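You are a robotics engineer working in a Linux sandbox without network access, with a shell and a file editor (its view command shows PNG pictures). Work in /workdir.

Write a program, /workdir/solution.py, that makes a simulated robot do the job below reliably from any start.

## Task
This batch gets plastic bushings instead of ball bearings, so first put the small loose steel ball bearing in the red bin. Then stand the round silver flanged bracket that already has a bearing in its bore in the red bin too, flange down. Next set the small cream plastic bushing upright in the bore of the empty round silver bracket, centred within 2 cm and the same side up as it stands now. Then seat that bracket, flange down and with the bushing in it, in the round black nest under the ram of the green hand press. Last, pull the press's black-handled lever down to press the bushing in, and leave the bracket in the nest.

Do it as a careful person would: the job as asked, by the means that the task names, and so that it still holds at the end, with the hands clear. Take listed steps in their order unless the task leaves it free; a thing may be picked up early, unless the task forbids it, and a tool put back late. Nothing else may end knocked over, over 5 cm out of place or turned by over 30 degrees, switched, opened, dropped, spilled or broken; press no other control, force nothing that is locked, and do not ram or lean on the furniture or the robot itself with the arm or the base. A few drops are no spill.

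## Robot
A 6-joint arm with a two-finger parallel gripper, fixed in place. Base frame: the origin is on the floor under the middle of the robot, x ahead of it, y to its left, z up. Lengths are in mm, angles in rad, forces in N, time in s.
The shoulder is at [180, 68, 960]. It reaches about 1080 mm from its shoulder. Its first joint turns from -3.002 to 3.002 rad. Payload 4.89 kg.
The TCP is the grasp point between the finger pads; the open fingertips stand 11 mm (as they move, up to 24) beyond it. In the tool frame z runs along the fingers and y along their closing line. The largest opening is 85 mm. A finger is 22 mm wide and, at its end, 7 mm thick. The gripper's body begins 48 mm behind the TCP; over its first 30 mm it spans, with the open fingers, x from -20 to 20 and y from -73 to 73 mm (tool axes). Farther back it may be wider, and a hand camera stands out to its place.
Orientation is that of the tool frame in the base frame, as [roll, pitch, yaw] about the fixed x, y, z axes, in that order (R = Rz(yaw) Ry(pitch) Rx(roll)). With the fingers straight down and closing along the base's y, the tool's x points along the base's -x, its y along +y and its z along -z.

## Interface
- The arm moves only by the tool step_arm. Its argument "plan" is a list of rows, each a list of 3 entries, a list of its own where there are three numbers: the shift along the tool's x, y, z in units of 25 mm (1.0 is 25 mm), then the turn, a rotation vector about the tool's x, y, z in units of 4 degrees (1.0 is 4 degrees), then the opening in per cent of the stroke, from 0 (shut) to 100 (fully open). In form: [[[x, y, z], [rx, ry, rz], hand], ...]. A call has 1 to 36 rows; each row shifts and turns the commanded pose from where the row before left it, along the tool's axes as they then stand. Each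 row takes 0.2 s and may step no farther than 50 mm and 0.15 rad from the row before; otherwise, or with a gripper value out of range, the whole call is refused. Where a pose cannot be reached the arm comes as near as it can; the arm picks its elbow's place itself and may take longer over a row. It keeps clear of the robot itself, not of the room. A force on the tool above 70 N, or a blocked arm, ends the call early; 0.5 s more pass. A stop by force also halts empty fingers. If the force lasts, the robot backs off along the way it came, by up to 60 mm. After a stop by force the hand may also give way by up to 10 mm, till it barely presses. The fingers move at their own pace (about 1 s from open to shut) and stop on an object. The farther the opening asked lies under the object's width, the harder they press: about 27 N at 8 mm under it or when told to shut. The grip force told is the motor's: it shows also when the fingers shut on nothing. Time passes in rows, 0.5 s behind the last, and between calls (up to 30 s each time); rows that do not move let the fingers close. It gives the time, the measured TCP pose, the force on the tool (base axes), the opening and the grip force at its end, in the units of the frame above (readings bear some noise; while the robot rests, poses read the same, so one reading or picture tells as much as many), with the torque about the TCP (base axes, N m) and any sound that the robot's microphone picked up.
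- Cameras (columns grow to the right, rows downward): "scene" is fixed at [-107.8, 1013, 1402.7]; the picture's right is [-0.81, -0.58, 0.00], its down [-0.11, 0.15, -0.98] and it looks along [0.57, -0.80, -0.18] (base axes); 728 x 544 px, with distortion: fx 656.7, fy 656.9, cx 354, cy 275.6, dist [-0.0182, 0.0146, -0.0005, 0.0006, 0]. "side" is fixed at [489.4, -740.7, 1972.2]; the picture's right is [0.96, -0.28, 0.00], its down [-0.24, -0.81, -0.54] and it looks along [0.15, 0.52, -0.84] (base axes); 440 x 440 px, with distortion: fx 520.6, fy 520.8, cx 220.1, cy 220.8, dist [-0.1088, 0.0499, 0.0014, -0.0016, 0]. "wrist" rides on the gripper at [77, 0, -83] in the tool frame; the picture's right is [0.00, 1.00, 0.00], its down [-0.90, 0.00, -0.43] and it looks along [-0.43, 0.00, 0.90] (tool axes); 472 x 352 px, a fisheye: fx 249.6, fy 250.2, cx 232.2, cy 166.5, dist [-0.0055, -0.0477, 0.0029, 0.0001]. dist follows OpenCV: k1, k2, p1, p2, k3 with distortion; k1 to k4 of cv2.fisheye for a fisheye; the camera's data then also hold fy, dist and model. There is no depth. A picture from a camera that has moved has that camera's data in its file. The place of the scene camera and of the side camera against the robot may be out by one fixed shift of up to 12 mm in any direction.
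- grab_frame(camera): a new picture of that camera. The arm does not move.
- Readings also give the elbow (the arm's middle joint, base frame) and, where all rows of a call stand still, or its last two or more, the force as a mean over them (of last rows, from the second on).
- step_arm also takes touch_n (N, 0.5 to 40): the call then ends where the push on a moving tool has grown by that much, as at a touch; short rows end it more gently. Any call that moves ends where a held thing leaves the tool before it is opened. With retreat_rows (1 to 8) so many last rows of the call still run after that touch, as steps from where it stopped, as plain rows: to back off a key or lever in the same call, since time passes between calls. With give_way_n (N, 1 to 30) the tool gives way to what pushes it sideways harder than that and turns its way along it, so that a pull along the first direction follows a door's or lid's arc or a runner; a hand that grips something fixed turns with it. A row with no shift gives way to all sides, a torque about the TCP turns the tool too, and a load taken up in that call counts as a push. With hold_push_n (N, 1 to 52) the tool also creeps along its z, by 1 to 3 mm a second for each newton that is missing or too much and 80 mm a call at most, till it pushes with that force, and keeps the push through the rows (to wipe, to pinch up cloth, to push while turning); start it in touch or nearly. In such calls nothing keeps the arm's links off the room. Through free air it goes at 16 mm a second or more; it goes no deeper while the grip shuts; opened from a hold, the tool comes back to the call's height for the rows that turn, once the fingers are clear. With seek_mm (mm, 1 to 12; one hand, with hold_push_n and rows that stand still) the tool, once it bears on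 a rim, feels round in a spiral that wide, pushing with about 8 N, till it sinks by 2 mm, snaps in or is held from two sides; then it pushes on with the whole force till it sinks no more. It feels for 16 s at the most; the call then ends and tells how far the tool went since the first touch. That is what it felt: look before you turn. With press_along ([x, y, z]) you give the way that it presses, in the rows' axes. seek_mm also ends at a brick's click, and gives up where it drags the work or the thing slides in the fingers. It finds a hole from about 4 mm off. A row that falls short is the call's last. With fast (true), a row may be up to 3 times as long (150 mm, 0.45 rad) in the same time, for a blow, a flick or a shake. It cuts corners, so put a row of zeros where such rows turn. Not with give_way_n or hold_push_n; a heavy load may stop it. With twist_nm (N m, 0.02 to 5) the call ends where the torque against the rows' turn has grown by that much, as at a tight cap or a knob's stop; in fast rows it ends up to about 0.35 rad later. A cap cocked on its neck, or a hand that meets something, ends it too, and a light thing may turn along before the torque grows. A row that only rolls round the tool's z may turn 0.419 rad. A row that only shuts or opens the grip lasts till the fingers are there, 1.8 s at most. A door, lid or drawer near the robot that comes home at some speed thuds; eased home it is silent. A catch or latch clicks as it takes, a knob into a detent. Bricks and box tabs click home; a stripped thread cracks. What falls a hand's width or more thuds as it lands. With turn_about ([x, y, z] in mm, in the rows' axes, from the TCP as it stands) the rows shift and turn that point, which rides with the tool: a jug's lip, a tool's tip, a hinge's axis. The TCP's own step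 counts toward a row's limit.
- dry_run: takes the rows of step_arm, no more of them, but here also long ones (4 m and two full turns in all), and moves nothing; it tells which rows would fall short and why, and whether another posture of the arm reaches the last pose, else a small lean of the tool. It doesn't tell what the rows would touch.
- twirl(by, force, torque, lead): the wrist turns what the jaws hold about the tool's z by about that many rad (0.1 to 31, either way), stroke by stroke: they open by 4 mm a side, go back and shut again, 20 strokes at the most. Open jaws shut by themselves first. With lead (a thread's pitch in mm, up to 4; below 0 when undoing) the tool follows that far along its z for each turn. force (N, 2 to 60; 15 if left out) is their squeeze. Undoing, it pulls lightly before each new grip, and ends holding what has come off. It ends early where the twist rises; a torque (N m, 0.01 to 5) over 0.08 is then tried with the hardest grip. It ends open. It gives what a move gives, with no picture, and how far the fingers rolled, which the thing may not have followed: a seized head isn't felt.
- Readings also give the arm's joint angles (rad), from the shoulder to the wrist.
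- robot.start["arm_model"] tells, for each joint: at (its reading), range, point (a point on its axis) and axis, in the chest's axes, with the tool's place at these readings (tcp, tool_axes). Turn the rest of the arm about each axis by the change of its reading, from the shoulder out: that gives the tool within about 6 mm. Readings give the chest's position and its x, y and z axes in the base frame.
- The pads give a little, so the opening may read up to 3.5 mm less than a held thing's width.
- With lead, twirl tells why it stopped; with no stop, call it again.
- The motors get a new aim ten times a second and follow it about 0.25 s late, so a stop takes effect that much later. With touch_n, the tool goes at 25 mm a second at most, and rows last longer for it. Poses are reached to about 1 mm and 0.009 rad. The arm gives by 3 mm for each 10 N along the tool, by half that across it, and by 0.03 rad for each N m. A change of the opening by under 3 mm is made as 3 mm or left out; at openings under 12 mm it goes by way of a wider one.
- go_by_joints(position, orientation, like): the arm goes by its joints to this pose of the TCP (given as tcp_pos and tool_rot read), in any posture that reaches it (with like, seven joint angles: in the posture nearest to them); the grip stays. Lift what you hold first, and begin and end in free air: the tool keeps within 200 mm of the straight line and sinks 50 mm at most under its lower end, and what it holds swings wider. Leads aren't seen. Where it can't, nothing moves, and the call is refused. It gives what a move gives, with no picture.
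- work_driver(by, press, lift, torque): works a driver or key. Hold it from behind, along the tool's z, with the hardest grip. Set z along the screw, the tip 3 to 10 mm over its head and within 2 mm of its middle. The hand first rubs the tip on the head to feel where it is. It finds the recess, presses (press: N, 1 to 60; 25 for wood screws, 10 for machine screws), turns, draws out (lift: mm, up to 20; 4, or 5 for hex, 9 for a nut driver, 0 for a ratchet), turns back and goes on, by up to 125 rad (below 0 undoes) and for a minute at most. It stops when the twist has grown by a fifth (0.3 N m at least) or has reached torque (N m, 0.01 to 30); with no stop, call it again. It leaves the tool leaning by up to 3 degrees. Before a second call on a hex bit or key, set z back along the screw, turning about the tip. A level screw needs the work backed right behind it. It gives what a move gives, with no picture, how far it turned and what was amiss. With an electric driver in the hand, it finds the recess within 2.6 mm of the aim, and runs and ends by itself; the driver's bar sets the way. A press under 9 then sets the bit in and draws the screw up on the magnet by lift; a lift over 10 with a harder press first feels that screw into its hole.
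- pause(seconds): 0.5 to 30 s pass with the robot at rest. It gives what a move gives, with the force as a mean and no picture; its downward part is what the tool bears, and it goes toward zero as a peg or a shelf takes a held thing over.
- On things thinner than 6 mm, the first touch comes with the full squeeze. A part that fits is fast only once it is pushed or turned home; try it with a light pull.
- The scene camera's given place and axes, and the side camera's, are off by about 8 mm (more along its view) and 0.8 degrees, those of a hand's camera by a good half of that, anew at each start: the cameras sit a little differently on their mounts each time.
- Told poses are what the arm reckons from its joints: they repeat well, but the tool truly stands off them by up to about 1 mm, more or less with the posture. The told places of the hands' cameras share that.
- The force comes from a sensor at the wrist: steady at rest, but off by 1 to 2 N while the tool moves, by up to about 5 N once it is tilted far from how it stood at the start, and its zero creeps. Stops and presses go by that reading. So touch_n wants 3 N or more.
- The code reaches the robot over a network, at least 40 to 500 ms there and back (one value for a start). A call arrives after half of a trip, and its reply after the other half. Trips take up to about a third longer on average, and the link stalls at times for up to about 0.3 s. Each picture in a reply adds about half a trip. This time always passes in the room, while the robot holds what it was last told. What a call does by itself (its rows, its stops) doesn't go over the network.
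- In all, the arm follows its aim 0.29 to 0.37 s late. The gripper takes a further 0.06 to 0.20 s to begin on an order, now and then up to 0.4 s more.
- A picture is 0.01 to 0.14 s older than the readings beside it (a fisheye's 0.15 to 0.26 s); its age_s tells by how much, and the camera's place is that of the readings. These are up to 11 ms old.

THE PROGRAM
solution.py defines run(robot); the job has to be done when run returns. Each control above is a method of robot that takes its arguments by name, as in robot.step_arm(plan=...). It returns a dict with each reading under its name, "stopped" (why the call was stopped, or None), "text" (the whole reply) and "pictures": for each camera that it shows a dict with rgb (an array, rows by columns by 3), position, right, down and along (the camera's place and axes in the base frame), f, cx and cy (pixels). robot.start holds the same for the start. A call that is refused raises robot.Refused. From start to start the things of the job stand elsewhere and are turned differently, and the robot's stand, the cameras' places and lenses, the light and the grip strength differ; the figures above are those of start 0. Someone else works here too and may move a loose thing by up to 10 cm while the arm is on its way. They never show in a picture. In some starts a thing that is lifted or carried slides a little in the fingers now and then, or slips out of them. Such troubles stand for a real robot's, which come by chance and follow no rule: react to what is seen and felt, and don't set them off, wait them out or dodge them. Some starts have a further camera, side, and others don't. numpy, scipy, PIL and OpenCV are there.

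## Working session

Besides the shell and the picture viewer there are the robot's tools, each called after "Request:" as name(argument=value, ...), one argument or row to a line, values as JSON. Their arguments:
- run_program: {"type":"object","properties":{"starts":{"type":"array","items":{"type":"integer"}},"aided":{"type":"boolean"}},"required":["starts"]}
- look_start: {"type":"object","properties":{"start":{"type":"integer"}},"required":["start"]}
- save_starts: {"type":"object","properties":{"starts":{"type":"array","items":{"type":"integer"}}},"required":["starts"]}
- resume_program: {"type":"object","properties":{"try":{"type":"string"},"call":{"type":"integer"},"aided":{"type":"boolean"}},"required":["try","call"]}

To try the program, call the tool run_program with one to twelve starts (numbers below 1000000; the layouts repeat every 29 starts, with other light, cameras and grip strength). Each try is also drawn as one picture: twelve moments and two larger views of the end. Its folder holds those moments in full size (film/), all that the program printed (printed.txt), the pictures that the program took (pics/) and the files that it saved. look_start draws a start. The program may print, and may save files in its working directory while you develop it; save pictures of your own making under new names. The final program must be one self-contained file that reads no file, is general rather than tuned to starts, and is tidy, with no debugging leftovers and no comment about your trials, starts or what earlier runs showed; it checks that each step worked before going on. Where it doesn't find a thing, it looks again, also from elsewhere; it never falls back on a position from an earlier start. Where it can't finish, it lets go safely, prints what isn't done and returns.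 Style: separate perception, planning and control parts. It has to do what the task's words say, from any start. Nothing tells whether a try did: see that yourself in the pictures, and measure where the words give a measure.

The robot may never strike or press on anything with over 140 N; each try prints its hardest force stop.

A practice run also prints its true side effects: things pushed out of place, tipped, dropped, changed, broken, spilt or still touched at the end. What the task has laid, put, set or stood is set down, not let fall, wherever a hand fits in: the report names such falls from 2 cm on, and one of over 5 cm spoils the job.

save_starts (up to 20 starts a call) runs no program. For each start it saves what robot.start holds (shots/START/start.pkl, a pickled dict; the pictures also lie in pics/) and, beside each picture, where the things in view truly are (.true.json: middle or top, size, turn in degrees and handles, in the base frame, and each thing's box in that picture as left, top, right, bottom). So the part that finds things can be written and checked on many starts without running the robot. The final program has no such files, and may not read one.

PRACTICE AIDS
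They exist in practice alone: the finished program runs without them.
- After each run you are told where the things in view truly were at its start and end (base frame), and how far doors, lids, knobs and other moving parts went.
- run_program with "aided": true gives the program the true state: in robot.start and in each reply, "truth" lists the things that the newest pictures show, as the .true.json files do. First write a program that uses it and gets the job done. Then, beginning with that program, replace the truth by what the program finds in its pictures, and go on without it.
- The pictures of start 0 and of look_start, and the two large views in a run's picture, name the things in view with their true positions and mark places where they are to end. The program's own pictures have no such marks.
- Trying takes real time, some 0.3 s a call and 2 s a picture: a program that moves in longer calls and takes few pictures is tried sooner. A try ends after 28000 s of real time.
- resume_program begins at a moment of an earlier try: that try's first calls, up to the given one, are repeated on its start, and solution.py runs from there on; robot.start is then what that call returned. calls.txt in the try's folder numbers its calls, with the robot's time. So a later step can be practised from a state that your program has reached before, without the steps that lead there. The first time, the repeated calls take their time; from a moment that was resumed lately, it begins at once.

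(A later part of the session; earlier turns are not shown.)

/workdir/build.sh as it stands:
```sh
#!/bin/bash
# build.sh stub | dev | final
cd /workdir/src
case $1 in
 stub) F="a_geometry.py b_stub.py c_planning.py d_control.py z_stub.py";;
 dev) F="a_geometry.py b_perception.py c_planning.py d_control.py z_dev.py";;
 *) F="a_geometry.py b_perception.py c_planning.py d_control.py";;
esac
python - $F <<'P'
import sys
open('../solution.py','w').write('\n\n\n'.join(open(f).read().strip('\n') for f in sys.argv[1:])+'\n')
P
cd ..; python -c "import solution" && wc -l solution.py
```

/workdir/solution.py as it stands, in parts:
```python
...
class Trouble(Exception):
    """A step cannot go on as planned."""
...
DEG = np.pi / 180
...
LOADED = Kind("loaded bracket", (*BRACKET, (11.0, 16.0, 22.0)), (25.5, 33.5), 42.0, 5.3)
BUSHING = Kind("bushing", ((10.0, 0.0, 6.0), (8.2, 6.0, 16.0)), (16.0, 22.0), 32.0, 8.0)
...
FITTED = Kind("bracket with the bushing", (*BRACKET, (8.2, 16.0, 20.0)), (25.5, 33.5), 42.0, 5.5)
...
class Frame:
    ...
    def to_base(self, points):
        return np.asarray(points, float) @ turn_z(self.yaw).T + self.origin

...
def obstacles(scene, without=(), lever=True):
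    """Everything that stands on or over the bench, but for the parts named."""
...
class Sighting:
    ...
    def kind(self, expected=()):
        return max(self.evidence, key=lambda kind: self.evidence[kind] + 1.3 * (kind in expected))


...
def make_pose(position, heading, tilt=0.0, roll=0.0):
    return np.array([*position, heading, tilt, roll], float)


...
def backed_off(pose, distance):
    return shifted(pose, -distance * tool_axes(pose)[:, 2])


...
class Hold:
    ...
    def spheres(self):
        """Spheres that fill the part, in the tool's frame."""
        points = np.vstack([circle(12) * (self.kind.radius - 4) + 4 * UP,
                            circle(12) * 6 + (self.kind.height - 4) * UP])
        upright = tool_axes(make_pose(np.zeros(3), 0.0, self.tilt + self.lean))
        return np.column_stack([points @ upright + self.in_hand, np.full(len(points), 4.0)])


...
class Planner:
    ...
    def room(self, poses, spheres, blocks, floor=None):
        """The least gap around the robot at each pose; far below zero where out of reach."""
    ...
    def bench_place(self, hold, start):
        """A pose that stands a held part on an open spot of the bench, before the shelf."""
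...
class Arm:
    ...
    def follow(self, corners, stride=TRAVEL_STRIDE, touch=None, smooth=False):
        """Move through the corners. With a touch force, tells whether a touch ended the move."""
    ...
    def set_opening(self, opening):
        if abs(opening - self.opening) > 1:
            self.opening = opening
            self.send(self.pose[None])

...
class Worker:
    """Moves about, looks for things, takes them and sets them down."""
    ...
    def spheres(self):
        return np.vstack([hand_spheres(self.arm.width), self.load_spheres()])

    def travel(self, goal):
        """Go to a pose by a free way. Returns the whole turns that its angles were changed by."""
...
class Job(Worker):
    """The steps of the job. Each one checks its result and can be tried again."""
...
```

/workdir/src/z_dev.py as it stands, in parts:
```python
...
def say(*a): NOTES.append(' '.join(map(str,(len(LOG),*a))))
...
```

Request:
run_program(
  starts=[200,201,202,203,204,205,206,207,208,209,210,211],
)

```text
start 200: the program ran to its end; ended at 314 s after 144 calls; force stops 0; side effects: none; picture: runs/019_start200/film.png
truly, at the start (base frame, mm): ball bearing middle [686.0, -5.0, 754.0], turned 4.0 degrees; red reject bin middle [942.0, -25.0, 787.0], turned -80.0 degrees; loaded bearing bracket middle [784.0, -124.0, 758.0], turned -177.0 degrees; drive coupling middle [776.0, 45.0, 758.0], turned 43.0 degrees; bearing bracket middle [675.0, 72.0, 758.0], turned -62.0 degrees; line press nest top [740.0, -380.0, 800.0], turned -90.0 degrees; line press lever middle [799.0, -434.0, 1265.0], turned to -0.0 degrees (shut 0.0, open 100.0)
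truly, at the end (base frame, mm): ball bearing middle [918.0, -7.0, 758.0], turned 6.0 degrees; red reject bin middle [942.0, -25.0, 787.0], turned -80.0 degrees; loaded bearing bracket middle [960.0, -43.0, 762.0], turned -162.0 degrees; drive coupling middle [741.0, -382.0, 812.0], turned 17.0 degrees; bearing bracket middle [740.0, -381.0, 808.0], turned -94.0 degrees; line press nest top [740.0, -380.0, 800.0], turned -90.0 degrees; line press lever middle [799.0, -434.0, 1265.0], turned to -0.0 degrees (shut 0.0, open 100.0); line press ram middle [740.0, -380.0, 1025.0], slid to 0.0 (shut 0.0, open 40.0)
truly, parts that move: line press lever turns from 0 (shut) to 100 (open) degrees: -0 at the start, -0 to 91.7 on the way, -0 at the end; line press ram slides from 0 (shut) to 40 (open) mm: 0 at the start, 0 to 36.7 on the way, 0 at the end; ball bearing slides from 0 (shut) to 6 (open) mm: 0 at the start, 0 to 0 on the way, 0 at the end; power meter power switch turns from 0 (shut) to 50 (open) degrees: -0 at the start, -0 to -0 on the way, -0 at the end; voltage source dial turns from 0 (shut) to 240 (open) degrees: 0 at the start, 0 to 0 on the way, 0 at the end
The job is done.

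start 201: the program ran to its end; ended at 372 s after 143 calls; force stops 0; side effects: none; picture: runs/019_start201/film.png
truly, at the start (base frame, mm): ball bearing middle [903.0, 6.0, 754.0], turned -133.0 degrees; red reject bin middle [972.0, -229.0, 787.0], turned -1.0 degrees; loaded bearing bracket middle [958.0, -60.0, 758.0], turned -50.0 degrees; red reject bin top [972.0, -229.0, 753.0], turned -1.0 degrees; drive coupling middle [766.0, 97.0, 758.0], turned -86.0 degrees; bearing bracket middle [743.0, 32.0, 758.0], turned 14.0 degrees; line press nest top [790.0, -380.0, 800.0], turned -90.0 degrees; line press lever middle [849.0, -434.0, 1265.0], turned to -0.0 degrees (shut 0.0, open 100.0)
truly, at the end (base frame, mm): ball bearing middle [948.0, -207.0, 758.0], turned -141.0 degrees; red reject bin middle [972.0, -229.0, 787.0], turned -1.0 degrees; loaded bearing bracket middle [991.0, -243.0, 762.0], turned -54.0 degrees; red reject bin top [972.0, -229.0, 753.0], turned -1.0 degrees; drive coupling middle [790.0, -378.0, 812.0], turned -120.0 degrees; bearing bracket middle [790.0, -379.0, 808.0], turned -17.0 degrees; line press nest top [790.0, -380.0, 800.0], turned -90.0 degrees; line press lever middle [849.0, -434.0, 1265.0], turned to -0.0 degrees (shut 0.0, open 100.0); line press ram middle [790.0, -380.0, 1025.0], slid to 0.0 (shut 0.0, open 40.0); voltage source power switch middle [986.0, -325.0, 1326.0], turned to -0.0 degrees (shut 0.0, open 50.0)
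truly, parts that move: line press lever turns from 0 (shut) to 100 (open) degrees: -0 at the start, -0 to 92.2 on the way, -0 at the end; line press ram slides from 0 (shut) to 40 (open) mm: 0 at the start, 0 to 36.9 on the way, 0 at the end; ball bearing slides from 0 (shut) to 6 (open) mm: 0 at the start, 0 to 0 on the way, 0 at the end; voltage source power switch turns from 0 (shut) to 50 (open) degrees: -0 at the start, -0 to -0 on the way, -0 at the end; power meter power switch turns from 0 (shut) to 50 (open) degrees: -0 at the start, -0 to -0 on the way, -0 at the end; voltage source dial turns from 0 (shut) to 240 (open) degrees: 0 at the start, 0 to 0 on the way, 0 at the end
The job is done.

start 202: the program ran to its end; ended at 592 s after 218 calls; force stops 0; side effects: none; picture: runs/019_start202/film.png
truly, at the start (base frame, mm): ball bearing middle [839.0, -126.0, 754.0], turned 94.0 degrees; red reject bin middle [979.0, -35.0, 787.0], turned 164.0 degrees; loaded bearing bracket middle [826.0, -251.0, 758.0], turned -30.0 degrees; red reject bin top [979.0, -35.0, 753.0], turned 164.0 degrees; drive coupling middle [791.0, 61.0, 758.0], turned 168.0 degrees; bearing bracket middle [822.0, -29.0, 758.0], turned 12.0 degrees; line press nest top [790.0, -380.0, 800.0], turned -90.0 degrees; line press lever middle [849.0, -434.0, 1265.0], turned to -0.0 degrees (shut 0.0, open 100.0)
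truly, at the end (base frame, mm): ball bearing middle [951.0, -49.0, 758.0], turned 102.0 degrees; red reject bin middle [979.0, -35.0, 787.0], turned 164.0 degrees; loaded bearing bracket middle [1002.0, -28.0, 762.0], turned -13.0 degrees; red reject bin top [979.0, -35.0, 753.0], turned 164.0 degrees; drive coupling middle [791.0, -381.0, 812.0], turned 106.0 degrees; bearing bracket middle [790.0, -380.0, 808.0], turned -8.0 degrees; line press nest top [790.0, -380.0, 800.0], turned -90.0 degrees; line press lever middle [849.0, -434.0, 1265.0], turned to -0.0 degrees (shut 0.0, open 100.0); line press ram middle [790.0, -380.0, 1025.0], slid to 0.0 (shut 0.0, open 40.0)
truly, parts that move: line press lever turns from 0 (shut) to 100 (open) degrees: -0 at the start, -0 to 92.1 on the way, -0 at the end; line press ram slides from 0 (shut) to 40 (open) mm: 0 at the start, 0 to 36.8 on the way, 0 at the end; ball bearing slides from 0 (shut) to 6 (open) mm: 0 at the start, 0 to 0 on the way, 0 at the end; power meter power switch turns from 0 (shut) to 50 (open) degrees: -0 at the start, -0 to -0 on the way, -0 at the end; voltage source dial turns from 0 (shut) to 240 (open) degrees: 0 at the start, 0 to 0 on the way, 0 at the end
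Trying to seat the bracket in the nest: the fingers have lost their hold.
Trying to seat the bracket in the nest: the fingers have lost their hold.
The job is done.

start 203: the program ran to its end; ended at 316 s after 144 calls; force stops 0; side effects: none; picture: runs/019_start203/film.png
truly, at the start (base frame, mm): ball bearing middle [925.0, -164.0, 754.0], turned 40.0 degrees; red reject bin middle [909.0, 27.0, 787.0], turned -49.0 degrees; loaded bearing bracket middle [703.0, -221.0, 758.0], turned 66.0 degrees; red reject bin top [909.0, 27.0, 753.0], turned -49.0 degrees; drive coupling middle [793.0, 190.0, 758.0], turned 129.0 degrees; bearing bracket middle [709.0, -33.0, 758.0], turned 88.0 degrees; line press nest top [740.0, -380.0, 800.0], turned -90.0 degrees; line press lever middle [799.0, -434.0, 1265.0], turned to -0.0 degrees (shut 0.0, open 100.0)
truly, at the end (base frame, mm): ball bearing middle [911.0, -5.0, 758.0], turned 46.0 degrees; red reject bin middle [909.0, 27.0, 787.0], turned -49.0 degrees; loaded bearing bracket middle [906.0, 51.0, 762.0], turned 94.0 degrees; red reject bin top [909.0, 27.0, 753.0], turned -49.0 degrees; drive coupling middle [741.0, -380.0, 812.0], turned 89.0 degrees; bearing bracket middle [741.0, -380.0, 808.0], turned 70.0 degrees; line press nest top [740.0, -380.0, 800.0], turned -90.0 degrees; line press lever middle [799.0, -434.0, 1265.0], turned to -0.0 degrees (shut 0.0, open 100.0); line press ram middle [740.0, -380.0, 1025.0], slid to 0.0 (shut 0.0, open 40.0); voltage source power switch middle [936.0, -325.0, 1326.0], turned to -0.0 degrees (shut 0.0, open 50.0)
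truly, parts that move: line press lever turns from 0 (shut) to 100 (open) degrees: -0 at the start, -0 to 92 on the way, -0 at the end; line press ram slides from 0 (shut) to 40 (open) mm: 0 at the start, 0 to 36.8 on the way, 0 at the end; ball bearing slides from 0 (shut) to 6 (open) mm: 0 at the start, 0 to 0 on the way, 0 at the end; voltage source power switch turns from 0 (shut) to 50 (open) degrees: -0 at the start, -0 to -0 on the way, -0 at the end; power meter power switch turns from 0 (shut) to 50 (open) degrees: -0 at the start, -0 to -0 on the way, -0 at the end; voltage source dial turns from 0 (shut) to 240 (open) degrees: 0 at the start, 0 to 0 on the way, 0 at the end
The job is done.

start 204: the program ran to its end; ended at 315 s after 142 calls; force stops 0; side effects: none; picture: runs/019_start204/film.png
truly, at the start (base frame, mm): ball bearing middle [749.0, 3.0, 754.0], turned 89.0 degrees; red reject bin middle [913.0, -70.0, 787.0], turned 154.0 degrees; loaded bearing bracket middle [878.0, -246.0, 758.0], turned 164.0 degrees; red reject bin top [913.0, -70.0, 753.0], turned 154.0 degrees; drive coupling middle [972.0, 140.0, 758.0], turned 111.0 degrees; bearing bracket middle [823.0, 104.0, 758.0], turned 57.0 degrees; line press nest top [790.0, -380.0, 800.0], turned -90.0 degrees; line press lever middle [849.0, -434.0, 1265.0], turned to -0.0 degrees (shut 0.0, open 100.0)
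truly, at the end (base frame, mm): ball bearing middle [884.0, -80.0, 758.0], turned 86.0 degrees; red reject bin middle [913.0, -70.0, 787.0], turned 154.0 degrees; loaded bearing bracket middle [936.0, -66.0, 762.0], turned -152.0 degrees; red reject bin top [913.0, -70.0, 753.0], turned 154.0 degrees; drive coupling middle [791.0, -381.0, 812.0], turned 73.0 degrees; bearing bracket middle [790.0, -381.0, 808.0], turned 17.0 degrees; line press nest top [790.0, -380.0, 800.0], turned -90.0 degrees; line press lever middle [849.0, -434.0, 1265.0], turned to -0.0 degrees (shut 0.0, open 100.0); line press ram middle [790.0, -380.0, 1025.0], slid to 0.0 (shut 0.0, open 40.0); voltage source power switch middle [986.0, -325.0, 1326.0], turned to -0.0 degrees (shut 0.0, open 50.0)
truly, parts that move: line press lever turns from 0 (shut) to 100 (open) degrees: -0 at the start, -0 to 92.2 on the way, -0 at the end; line press ram slides from 0 (shut) to 40 (open) mm: 0 at the start, 0 to 36.9 on the way, 0 at the end; ball bearing slides from 0 (shut) to 6 (open) mm: 0 at the start, 0 to 0 on the way, 0 at the end; voltage source power switch turns from 0 (shut) to 50 (open) degrees: -0 at the start, -0 to -0 on the way, -0 at the end; power meter power switch turns from 0 (shut) to 50 (open) degrees: -0 at the start, -0 to -0 on the way, -0 at the end; voltage source dial turns from 0 (shut) to 240 (open) degrees: 0 at the start, 0 to 0 on the way, 0 at the end
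The job is done.

start 205: the program ran to its end; ended at 341 s after 153 calls; force stops 0; side effects: none; picture: runs/019_start205/film.png
truly, at the start (base frame, mm): ball bearing middle [760.0, -194.0, 754.0], turned 91.0 degrees; red reject bin middle [936.0, 141.0, 787.0], turned 171.0 degrees; loaded bearing bracket middle [816.0, 2.0, 758.0], turned -105.0 degrees; red reject bin top [936.0, 141.0, 753.0], turned 171.0 degrees; drive coupling middle [780.0, 157.0, 758.0], turned -140.0 degrees; bearing bracket middle [716.0, 103.0, 758.0], turned -95.0 degrees; line press nest top [740.0, -380.0, 800.0], turned -90.0 degrees; line press lever middle [799.0, -434.0, 1265.0], turned to -0.0 degrees (shut 0.0, open 100.0)
truly, at the end (base frame, mm): ball bearing middle [918.0, 164.0, 758.0], turned 96.0 degrees; red reject bin middle [936.0, 141.0, 787.0], turned 171.0 degrees; loaded bearing bracket middle [955.0, 125.0, 762.0], turned -92.0 degrees; red reject bin top [936.0, 141.0, 753.0], turned 171.0 degrees; drive coupling middle [740.0, -379.0, 812.0], turned 170.0 degrees; bearing bracket middle [739.0, -379.0, 808.0], turned -129.0 degrees; line press nest top [740.0, -380.0, 800.0], turned -90.0 degrees; line press lever middle [799.0, -434.0, 1265.0], turned to -0.0 degrees (shut 0.0, open 100.0); line press ram middle [740.0, -380.0, 1025.0], slid to 0.0 (shut 0.0, open 40.0)
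truly, parts that move: line press lever turns from 0 (shut) to 100 (open) degrees: -0 at the start, -0 to 91.7 on the way, -0 at the end; line press ram slides from 0 (shut) to 40 (open) mm: 0 at the start, 0 to 36.7 on the way, 0 at the end; ball bearing slides from 0 (shut) to 6 (open) mm: 0 at the start, 0 to 0 on the way, 0 at the end; power meter power switch turns from 0 (shut) to 50 (open) degrees: -0 at the start, -0 to -0 on the way, -0 at the end; voltage source dial turns from 0 (shut) to 240 (open) degrees: 0 at the start, 0 to 0 on the way, 0 at the end
Trying to put the ball bearing in the bin: the fingers have lost their hold.
Trying to set the bushing in the empty bracket: the fingers have lost their hold.
The job is done.

start 206: the program ran to its end; ended at 345 s after 147 calls; force stops 0; side effects: none; picture: runs/019_start206/film.png
truly, at the start (base frame, mm): ball bearing middle [679.0, -59.0, 754.0], turned -69.0 degrees; red reject bin middle [896.0, 113.0, 787.0], turned -55.0 degrees; loaded bearing bracket middle [858.0, -222.0, 758.0], turned 84.0 degrees; red reject bin top [896.0, 113.0, 753.0], turned -55.0 degrees; drive coupling middle [710.0, 198.0, 758.0], turned 76.0 degrees; bearing bracket middle [940.0, -205.0, 758.0], turned 111.0 degrees; line press nest top [740.0, -380.0, 800.0], turned -90.0 degrees; line press lever middle [799.0, -434.0, 1265.0], turned to -0.0 degrees (shut 0.0, open 100.0)
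truly, at the end (base frame, mm): ball bearing middle [865.0, 120.0, 758.0], turned -52.0 degrees; red reject bin middle [896.0, 113.0, 787.0], turned -55.0 degrees; loaded bearing bracket middle [919.0, 105.0, 762.0], turned 132.0 degrees; red reject bin top [896.0, 113.0, 753.0], turned -55.0 degrees; drive coupling middle [740.0, -381.0, 812.0], turned 30.0 degrees; bearing bracket middle [741.0, -381.0, 808.0], turned 92.0 degrees; line press nest top [740.0, -380.0, 800.0], turned -90.0 degrees; line press lever middle [799.0, -434.0, 1265.0], turned to -0.0 degrees (shut 0.0, open 100.0); line press ram middle [740.0, -380.0, 1025.0], slid to 0.0 (shut 0.0, open 40.0); voltage source power switch middle [936.0, -325.0, 1326.0], turned to -0.0 degrees (shut 0.0, open 50.0)
truly, parts that move: line press lever turns from 0 (shut) to 100 (open) degrees: -0 at the start, -0 to 91.9 on the way, -0 at the end; line press ram slides from 0 (shut) to 40 (open) mm: 0 at the start, 0 to 36.8 on the way, 0 at the end; ball bearing slides from 0 (shut) to 6 (open) mm: 0 at the start, 0 to 0 on the way, 0 at the end; voltage source power switch turns from 0 (shut) to 50 (open) degrees: -0 at the start, -0 to -0 on the way, -0 at the end; power meter power switch turns from 0 (shut) to 50 (open) degrees: -0 at the start, -0 to -0 on the way, -0 at the end; voltage source dial turns from 0 (shut) to 240 (open) degrees: 0 at the start, 0 to 0 on the way, 0 at the end
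The job is done.

start 207: the program ran to its end; ended at 381 s after 165 calls; force stops 0; side effects: none; picture: runs/019_start207/film.png
truly, at the start (base frame, mm): ball bearing middle [787.0, -244.0, 754.0], turned 163.0 degrees; red reject bin middle [923.0, 33.0, 787.0], turned 17.0 degrees; loaded bearing bracket middle [719.0, -247.0, 758.0], turned -2.0 degrees; red reject bin top [923.0, 33.0, 753.0], turned 17.0 degrees; drive coupling middle [748.0, 68.0, 758.0], turned -82.0 degrees; bearing bracket middle [854.0, -251.0, 758.0], turned 141.0 degrees; line press nest top [790.0, -380.0, 800.0], turned -90.0 degrees; line press lever middle [849.0, -434.0, 1265.0], turned to -0.0 degrees (shut 0.0, open 100.0)
truly, at the end (base frame, mm): ball bearing middle [909.0, 6.0, 758.0], turned -159.0 degrees; red reject bin middle [923.0, 33.0, 787.0], turned 17.0 degrees; loaded bearing bracket middle [938.0, 53.0, 762.0], turned 21.0 degrees; red reject bin top [923.0, 33.0, 753.0], turned 17.0 degrees; drive coupling middle [789.0, -380.0, 812.0], turned -116.0 degrees; bearing bracket middle [790.0, -379.0, 808.0], turned 125.0 degrees; line press nest top [790.0, -380.0, 800.0], turned -90.0 degrees; line press lever middle [849.0, -434.0, 1265.0], turned to -0.0 degrees (shut 0.0, open 100.0); line press ram middle [790.0, -380.0, 1025.0], slid to 0.0 (shut 0.0, open 40.0); voltage source power switch middle [986.0, -325.0, 1326.0], turned to -0.0 degrees (shut 0.0, open 50.0)
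truly, parts that move: line press lever turns from 0 (shut) to 100 (open) degrees: -0 at the start, -0 to 92.4 on the way, -0 at the end; line press ram slides from 0 (shut) to 40 (open) mm: 0 at the start, 0 to 36.9 on the way, 0 at the end; ball bearing slides from 0 (shut) to 6 (open) mm: 0 at the start, 0 to 0 on the way, 0 at the end; voltage source power switch turns from 0 (shut) to 50 (open) degrees: -0 at the start, -0 to -0 on the way, -0 at the end; voltage source dial turns from 0 (shut) to 240 (open) degrees: 0 at the start, 0 to 0 on the way, 0 at the end
Trying to put the ball bearing in the bin: the ball bearing is not where it was.
The job is done.

start 208: the program ran to its end; ended at 348 s after 144 calls; force stops 0; side effects: none; picture: runs/019_start208/film.png
truly, at the start (base frame, mm): ball bearing middle [784.0, -266.0, 754.0], turned -118.0 degrees; red reject bin middle [938.0, -165.0, 787.0], turned -12.0 degrees; loaded bearing bracket middle [726.0, -226.0, 758.0], turned 107.0 degrees; red reject bin top [938.0, -165.0, 753.0], turned -12.0 degrees; drive coupling middle [757.0, 152.0, 758.0], turned -39.0 degrees; bearing bracket middle [941.0, -31.0, 758.0], turned 24.0 degrees; line press nest top [790.0, -380.0, 800.0], turned -90.0 degrees; line press lever middle [849.0, -434.0, 1265.0], turned to -0.0 degrees (shut 0.0, open 100.0)
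truly, at the end (base frame, mm): ball bearing middle [921.0, -139.0, 758.0], turned -109.0 degrees; red reject bin middle [938.0, -165.0, 787.0], turned -12.0 degrees; loaded bearing bracket middle [955.0, -183.0, 762.0], turned 114.0 degrees; red reject bin top [938.0, -165.0, 753.0], turned -12.0 degrees; drive coupling middle [790.0, -377.0, 812.0], turned -46.0 degrees; bearing bracket middle [788.0, -378.0, 808.0], turned 27.0 degrees; line press nest top [790.0, -380.0, 800.0], turned -90.0 degrees; line press lever middle [849.0, -434.0, 1265.0], turned to -0.0 degrees (shut 0.0, open 100.0); line press ram middle [790.0, -380.0, 1025.0], slid to 0.0 (shut 0.0, open 40.0); voltage source power switch middle [986.0, -325.0, 1326.0], turned to -0.0 degrees (shut 0.0, open 50.0)
truly, parts that move: line press lever turns from 0 (shut) to 100 (open) degrees: -0 at the start, -0 to 92.1 on the way, -0 at the end; line press ram slides from 0 (shut) to 40 (open) mm: 0 at the start, 0 to 36.8 on the way, 0 at the end; ball bearing slides from 0 (shut) to 6 (open) mm: 0 at the start, 0 to 0 on the way, 0 at the end; voltage source power switch turns from 0 (shut) to 50 (open) degrees: -0 at the start, -0 to -0 on the way, -0 at the end; power meter power switch turns from 0 (shut) to 50 (open) degrees: -0 at the start, -0 to -0 on the way, -0 at the end; voltage source dial turns from 0 (shut) to 240 (open) degrees: 0 at the start, 0 to 0 on the way, 0 at the end
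The job is done.

start 209: the program ran to its end; ended at 310 s after 144 calls; force stops 0; side effects: none; picture: runs/019_start209/film.png
truly, at the start (base frame, mm): ball bearing middle [711.0, -199.0, 754.0], turned -40.0 degrees; red reject bin middle [925.0, -25.0, 787.0], turned -61.0 degrees; loaded bearing bracket middle [971.0, -320.0, 758.0], turned -173.0 degrees; red reject bin top [925.0, -25.0, 753.0], turned -61.0 degrees; drive coupling middle [780.0, -306.0, 758.0], turned -131.0 degrees; bearing bracket middle [770.0, -220.0, 758.0], turned 163.0 degrees; line press nest top [790.0, -430.0, 800.0], turned -90.0 degrees; line press lever middle [849.0, -484.0, 1265.0], turned to -0.0 degrees (shut 0.0, open 100.0)
truly, at the end (base frame, mm): ball bearing middle [898.0, -14.0, 758.0], turned -21.0 degrees; red reject bin middle [925.0, -25.0, 787.0], turned -61.0 degrees; loaded bearing bracket middle [947.0, -36.0, 762.0], turned -83.0 degrees; drive coupling middle [788.0, -426.0, 812.0], turned -129.0 degrees; bearing bracket middle [787.0, -428.0, 808.0], turned 163.0 degrees; line press nest top [790.0, -430.0, 800.0], turned -90.0 degrees; line press lever middle [849.0, -484.0, 1265.0], turned to -0.0 degrees (shut 0.0, open 100.0); line press ram middle [790.0, -430.0, 1025.0], slid to 0.0 (shut 0.0, open 40.0)
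truly, parts that move: line press lever turns from 0 (shut) to 100 (open) degrees: -0 at the start, -0 to 91.8 on the way, -0 at the end; line press ram slides from 0 (shut) to 40 (open) mm: 0 at the start, 0 to 36.7 on the way, 0 at the end; ball bearing slides from 0 (shut) to 6 (open) mm: 0 at the start, 0 to 0 on the way, 0 at the end; voltage source dial turns from 0 (shut) to 240 (open) degrees: 0 at the start, 0 to 0 on the way, 0 at the end
The job is done.

start 210: the program ran to its end; ended at 330 s after 142 calls; force stops 0; side effects: none; picture: runs/019_start210/film.png
truly, at the start (base frame, mm): ball bearing middle [742.0, -98.0, 754.0], turned 41.0 degrees; red reject bin middle [909.0, 26.0, 787.0], turned -103.0 degrees; loaded bearing bracket middle [673.0, -173.0, 758.0], turned -101.0 degrees; red reject bin top [909.0, 26.0, 753.0], turned -103.0 degrees; drive coupling middle [861.0, 167.0, 758.0], turned 85.0 degrees; bearing bracket middle [900.0, -204.0, 758.0], turned -175.0 degrees; line press nest top [740.0, -380.0, 800.0], turned -90.0 degrees; line press lever middle [799.0, -434.0, 1265.0], turned to -0.0 degrees (shut 0.0, open 100.0)
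truly, at the end (base frame, mm): ball bearing middle [843.0, 44.0, 758.0], turned -33.0 degrees; red reject bin middle [817.0, 23.0, 787.0], turned -99.0 degrees; loaded bearing bracket middle [799.0, 6.0, 762.0], turned -77.0 degrees; red reject bin top [817.0, 23.0, 753.0], turned -99.0 degrees; drive coupling middle [742.0, -379.0, 812.0], turned 22.0 degrees; bearing bracket middle [742.0, -379.0, 808.0], turned 144.0 degrees; line press nest top [740.0, -380.0, 800.0], turned -90.0 degrees; line press lever middle [799.0, -434.0, 1265.0], turned to -0.0 degrees (shut 0.0, open 100.0); line press ram middle [740.0, -380.0, 1025.0], slid to 0.0 (shut 0.0, open 40.0); voltage source power switch middle [936.0, -325.0, 1326.0], turned to -0.0 degrees (shut 0.0, open 50.0)
truly, parts that move: line press lever turns from 0 (shut) to 100 (open) degrees: -0 at the start, -0 to 92 on the way, -0 at the end; line press ram slides from 0 (shut) to 40 (open) mm: 0 at the start, 0 to 36.8 on the way, 0 at the end; ball bearing slides from 0 (shut) to 6 (open) mm: 0 at the start, 0 to 0 on the way, 0 at the end; voltage source power switch turns from 0 (shut) to 50 (open) degrees: -0 at the start, -0 to -0 on the way, -0 at the end; power meter power switch turns from 0 (shut) to 50 (open) degrees: -0 at the start, -0 to -0 on the way, -0 at the end; voltage source dial turns from 0 (shut) to 240 (open) degrees: 0 at the start, 0 to 0 on the way, 0 at the end
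The job is done.

start 211: the program ran to its end; ended at 324 s after 144 calls; force stops 0; side effects: none; picture: runs/019_start211/film.png
truly, at the start (base frame, mm): ball bearing middle [661.0, -61.0, 754.0], turned 77.0 degrees; red reject bin middle [946.0, -190.0, 787.0], turned -102.0 degrees; loaded bearing bracket middle [726.0, -198.0, 758.0], turned -29.0 degrees; red reject bin top [946.0, -190.0, 753.0], turned -102.0 degrees; drive coupling middle [661.0, -134.0, 758.0], turned 152.0 degrees; bearing bracket middle [812.0, -51.0, 758.0], turned 26.0 degrees; line press nest top [740.0, -380.0, 800.0], turned -90.0 degrees; line press lever middle [799.0, -434.0, 1265.0], turned to -0.0 degrees (shut 0.0, open 100.0)
truly, at the end (base frame, mm): ball bearing middle [931.0, -163.0, 758.0], turned 79.0 degrees; red reject bin middle [946.0, -190.0, 787.0], turned -102.0 degrees; loaded bearing bracket middle [956.0, -212.0, 762.0], turned -41.0 degrees; red reject bin top [946.0, -190.0, 753.0], turned -102.0 degrees; drive coupling middle [739.0, -382.0, 812.0], turned 132.0 degrees; bearing bracket middle [740.0, -380.0, 808.0], turned -3.0 degrees; line press nest top [740.0, -380.0, 800.0], turned -90.0 degrees; line press lever middle [799.0, -434.0, 1265.0], turned to -0.0 degrees (shut 0.0, open 100.0); line press ram middle [740.0, -380.0, 1025.0], slid to 0.0 (shut 0.0, open 40.0); voltage source power switch middle [936.0, -325.0, 1326.0], turned to -0.0 degrees (shut 0.0, open 50.0)
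truly, parts that move: line press lever turns from 0 (shut) to 100 (open) degrees: -0 at the start, -0 to 91.9 on the way, -0 at the end; line press ram slides from 0 (shut) to 40 (open) mm: 0 at the start, 0 to 36.7 on the way, 0 at the end; ball bearing slides from 0 (shut) to 6 (open) mm: 0 at the start, 0 to 0 on the way, 0 at the end; voltage source power switch turns from 0 (shut) to 50 (open) degrees: -0 at the start, -0 to -0 on the way, -0 at the end; power meter power switch turns from 0 (shut) to 50 (open) degrees: -0 at the start, -0 to -0 on the way, -0 at the end; voltage source dial turns from 0 (shut) to 240 (open) degrees: 0 at the start, 0 to 0 on the way, 0 at the end
The job is done.
```

View /workdir/runs/019_start202/film.png

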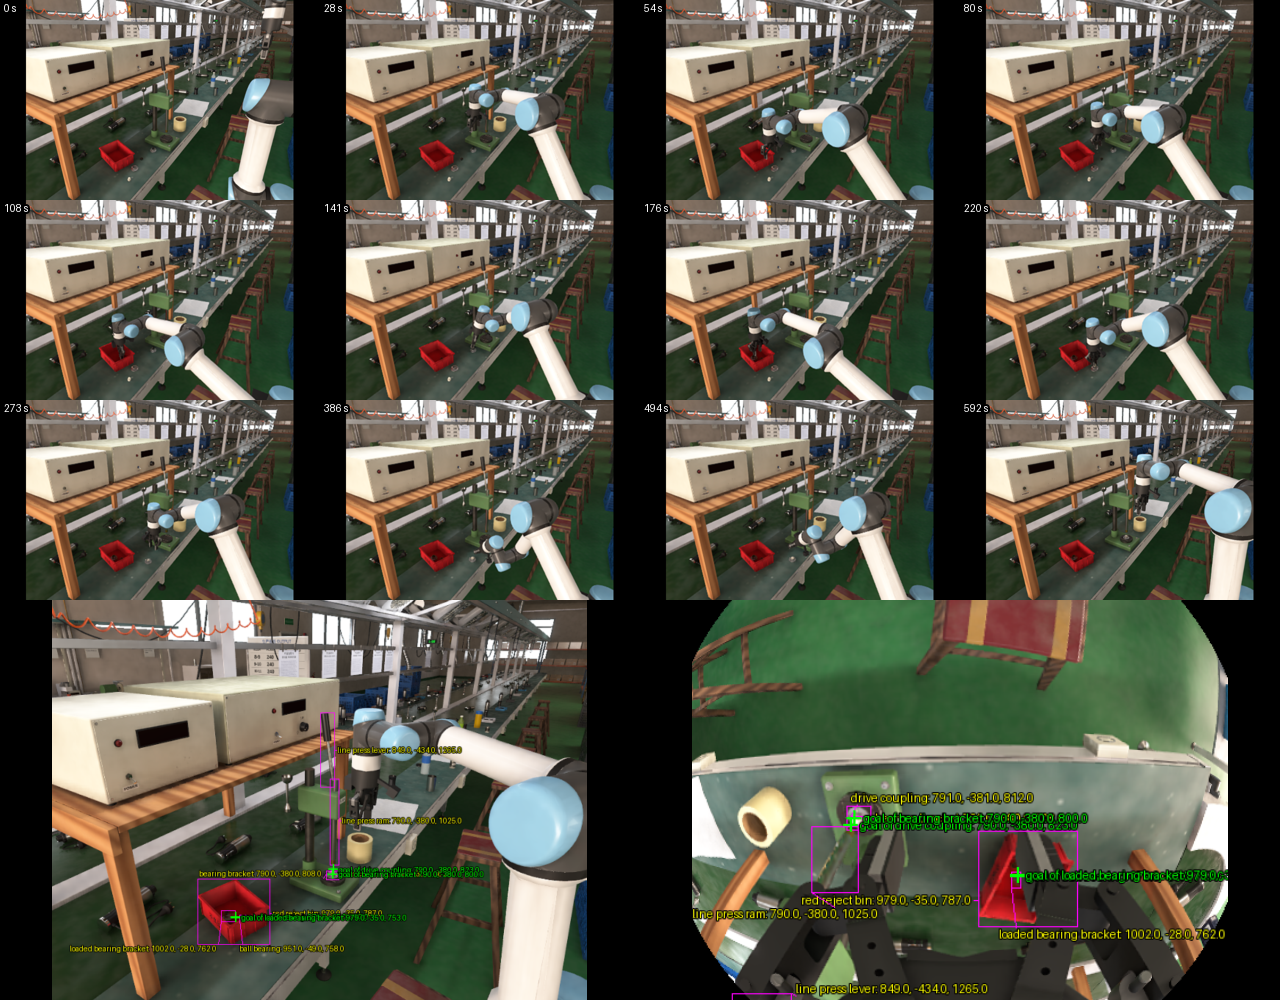

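```bash
cd /workdir; grep -E "FORCED|LIE|TURN|NUDGE|rim grip|TROUBLE" runs/018_start14[3489]/notes.txt | cut -c1-200 | awk -F: '{c[$1]++; if (c[$1]<9) print}'
```

```text
runs/018_start143/notes.txt:55 FORCED loaded bracket bin 54
runs/018_start143/notes.txt:55 TROUBLE forced drop
runs/018_start143/notes.txt:63 p19 LIE loaded bracket 3 100 (0, 0.55, [-1.1, 0.1]) true 0 [176. 133. 762.] True
runs/018_start143/notes.txt:69 p22 LIE loaded bracket 3 0 (0, 0.73, [-0.1, -0.9]) true 0 [176. 133. 762.] True
runs/018_start143/notes.txt:104 FORCED bushing bench 0
runs/018_start143/notes.txt:104 TROUBLE forced drop
runs/018_start143/notes.txt:115 p33 LIE bushing 3 100 (0, 1.07, [0.2, 0.0]) true 0 [  5. 550. 758.] False
runs/018_start143/notes.txt:122 p36 LIE bushing 3 0 (0, 0.99, [0.2, 0.0]) true 0 [  5. 550. 758.] False
runs/018_start144/notes.txt:56 FORCED loaded bracket bin -76
runs/018_start144/notes.txt:56 TROUBLE forced drop
runs/018_start144/notes.txt:65 p19 LIE loaded bracket 3 100 (125, 0.7, [1.3, -2.4, ('TILT', 124)]) true 124 [145. 381. 771.] True
runs/018_start144/notes.txt:75 p22 LIE loaded bracket 3 0 (125, 0.56, [-0.4, -1.3, ('TILT', 124)]) true 124 [145. 381. 771.] True
runs/018_start144/notes.txt:75 TURN None
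runs/018_start144/notes.txt:75 TROUBLE the hand has no room to take the loaded bracket
runs/018_start144/notes.txt:81 p25 LIE loaded bracket 3 100 (125, 0.7, [1.3, -2.4, ('TILT', 124)]) true 124 [145. 381. 771.] True
runs/018_start144/notes.txt:91 p28 LIE loaded bracket 3 0 (125, 0.54, [0.7, -2.1, ('TILT', 124)]) true 124 [145. 381. 771.] True
runs/018_start148/notes.txt:55 FORCED loaded bracket bin -76
runs/018_start148/notes.txt:55 TROUBLE forced drop
runs/018_start148/notes.txt:64 p19 LIE loaded bracket 3 100 None true 124 [165. 501. 771.] True
runs/018_start148/notes.txt:71 p22 LIE loaded bracket 3 100 None true 124 [165. 501. 771.] True
runs/018_start148/notes.txt:78 p25 LIE loaded bracket 3 100 None true 124 [165. 501. 771.] True
runs/018_start148/notes.txt:85 p28 LIE loaded bracket 3 100 None true 124 [165. 501. 771.] True
runs/018_start148/notes.txt:92 p31 LIE loaded bracket 3 100 (125, 0.47, [-0.7, 2.6, ('TILT', 124)]) true 124 [165. 501. 771.] True
runs/018_start148/notes.txt:102 p34 LIE loaded bracket 3 0 (125, 0.46, [-0.1, 1.6, ('TILT', 124)]) true 124 [165. 501. 771.] True
runs/018_start149/notes.txt:57 FORCED loaded bracket bin -76
runs/018_start149/notes.txt:57 TROUBLE forced drop
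runs/018_start149/notes.txt:67 p20 LIE loaded bracket 3 100 (160, 0.67, [-0.5, -2.1, ('TILT', 180)]) true 180 [108. 527. 768.] True
runs/018_start149/notes.txt:74 p23 LIE loaded bracket 3 0 (180, 1.0, [-0.5, -0.1, ('TILT', 180)]) true 180 [108. 527. 768.] True
runs/018_start149/notes.txt:74 TURN None
runs/018_start149/notes.txt:74 TROUBLE the hand has no room to take the loaded bracket
runs/018_start149/notes.txt:80 p26 LIE loaded bracket 3 100 (140, 0.71, [-1.0, 0.4, ('TILT', 180)]) true 180 [108. 527. 768.] True
runs/018_start149/notes.txt:87 p29 LIE loaded bracket 3 0 (180, 1.04, [-0.0, -0.6, ('TILT', 180)]) true 180 [108. 527. 768.] True
```

```bash
cd /workdir && cat > src/z_topple.py <<'E'


ATTEMPTS, MOST_TURNS = 4, 3
_take=Worker.take; _done=set()
def _topple(job,kind,grasp):
    _take(job,kind,grasp); arm,pl,sc=job.arm,job.planner,job.scene
    if kind in _done or kind is not TOPPLE_KIND: return
    _done.add(kind); rng=np.random.default_rng(int(abs(arm.robot.start['pictures']['wrist']['f'])*1e4)+int(kind.height))
    where=rng.choice({LOADED:['bin'],BUSHING:['bench'],FITTED:['press','press','bench']}[kind])
    for n in range(200):
        if where=='bin': spot=sc.bin.to_base([rng.uniform(-70,70),rng.uniform(-45,45),rng.uniform(850,880)])
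        elif where=='press': spot=sc.press.to_base([rng.uniform(-40,20),rng.uniform(10,65),rng.uniform(835,850)])
        else: spot=pl.bench_place(job.hold,arm.pose)[:3]*[1,1,0]+[*rng.uniform(-15,15,2),rng.uniform(795,820)]
        turn=rng.uniform(50,90)*rng.choice([-1,1]) if where!='press' else 0
        pose=make_pose(spot,rng.uniform(-np.pi,np.pi),job.hold.tilt+turn*DEG)
        if pl.room(pose,job.spheres(),obstacles(sc),floor=0.)[0]>10 and abs(pose[4])<65*DEG:
            try: job.travel(pose); break
            except OutOfReach: pass
    else: return
    arm.gripped=0.; arm.set_opening(60); arm.follow([backed_off(arm.pose,12)]); arm.set_opening(0); say('FORCED',kind.label,where,round(turn))
    raise Trouble('forced drop')
Worker.take=_topple
_pib=Job.put_in_bin
class Stop(Exception): pass
def _pib2(job,kind):
    _pib(job,kind)
    if kind is TOPPLE_KIND: say('DONE'); raise Stop
Job.put_in_bin=_pib2
_run2=run
def run(robot):
    try: _run2(robot)
    except Stop: print('stopped after the step under test')
E
./build.sh dev; cat src/z_topple.py >> solution.py; echo "TOPPLE_KIND=LOADED" >> solution.py; python -c "import solution"
```

```text
2061 solution.py
```

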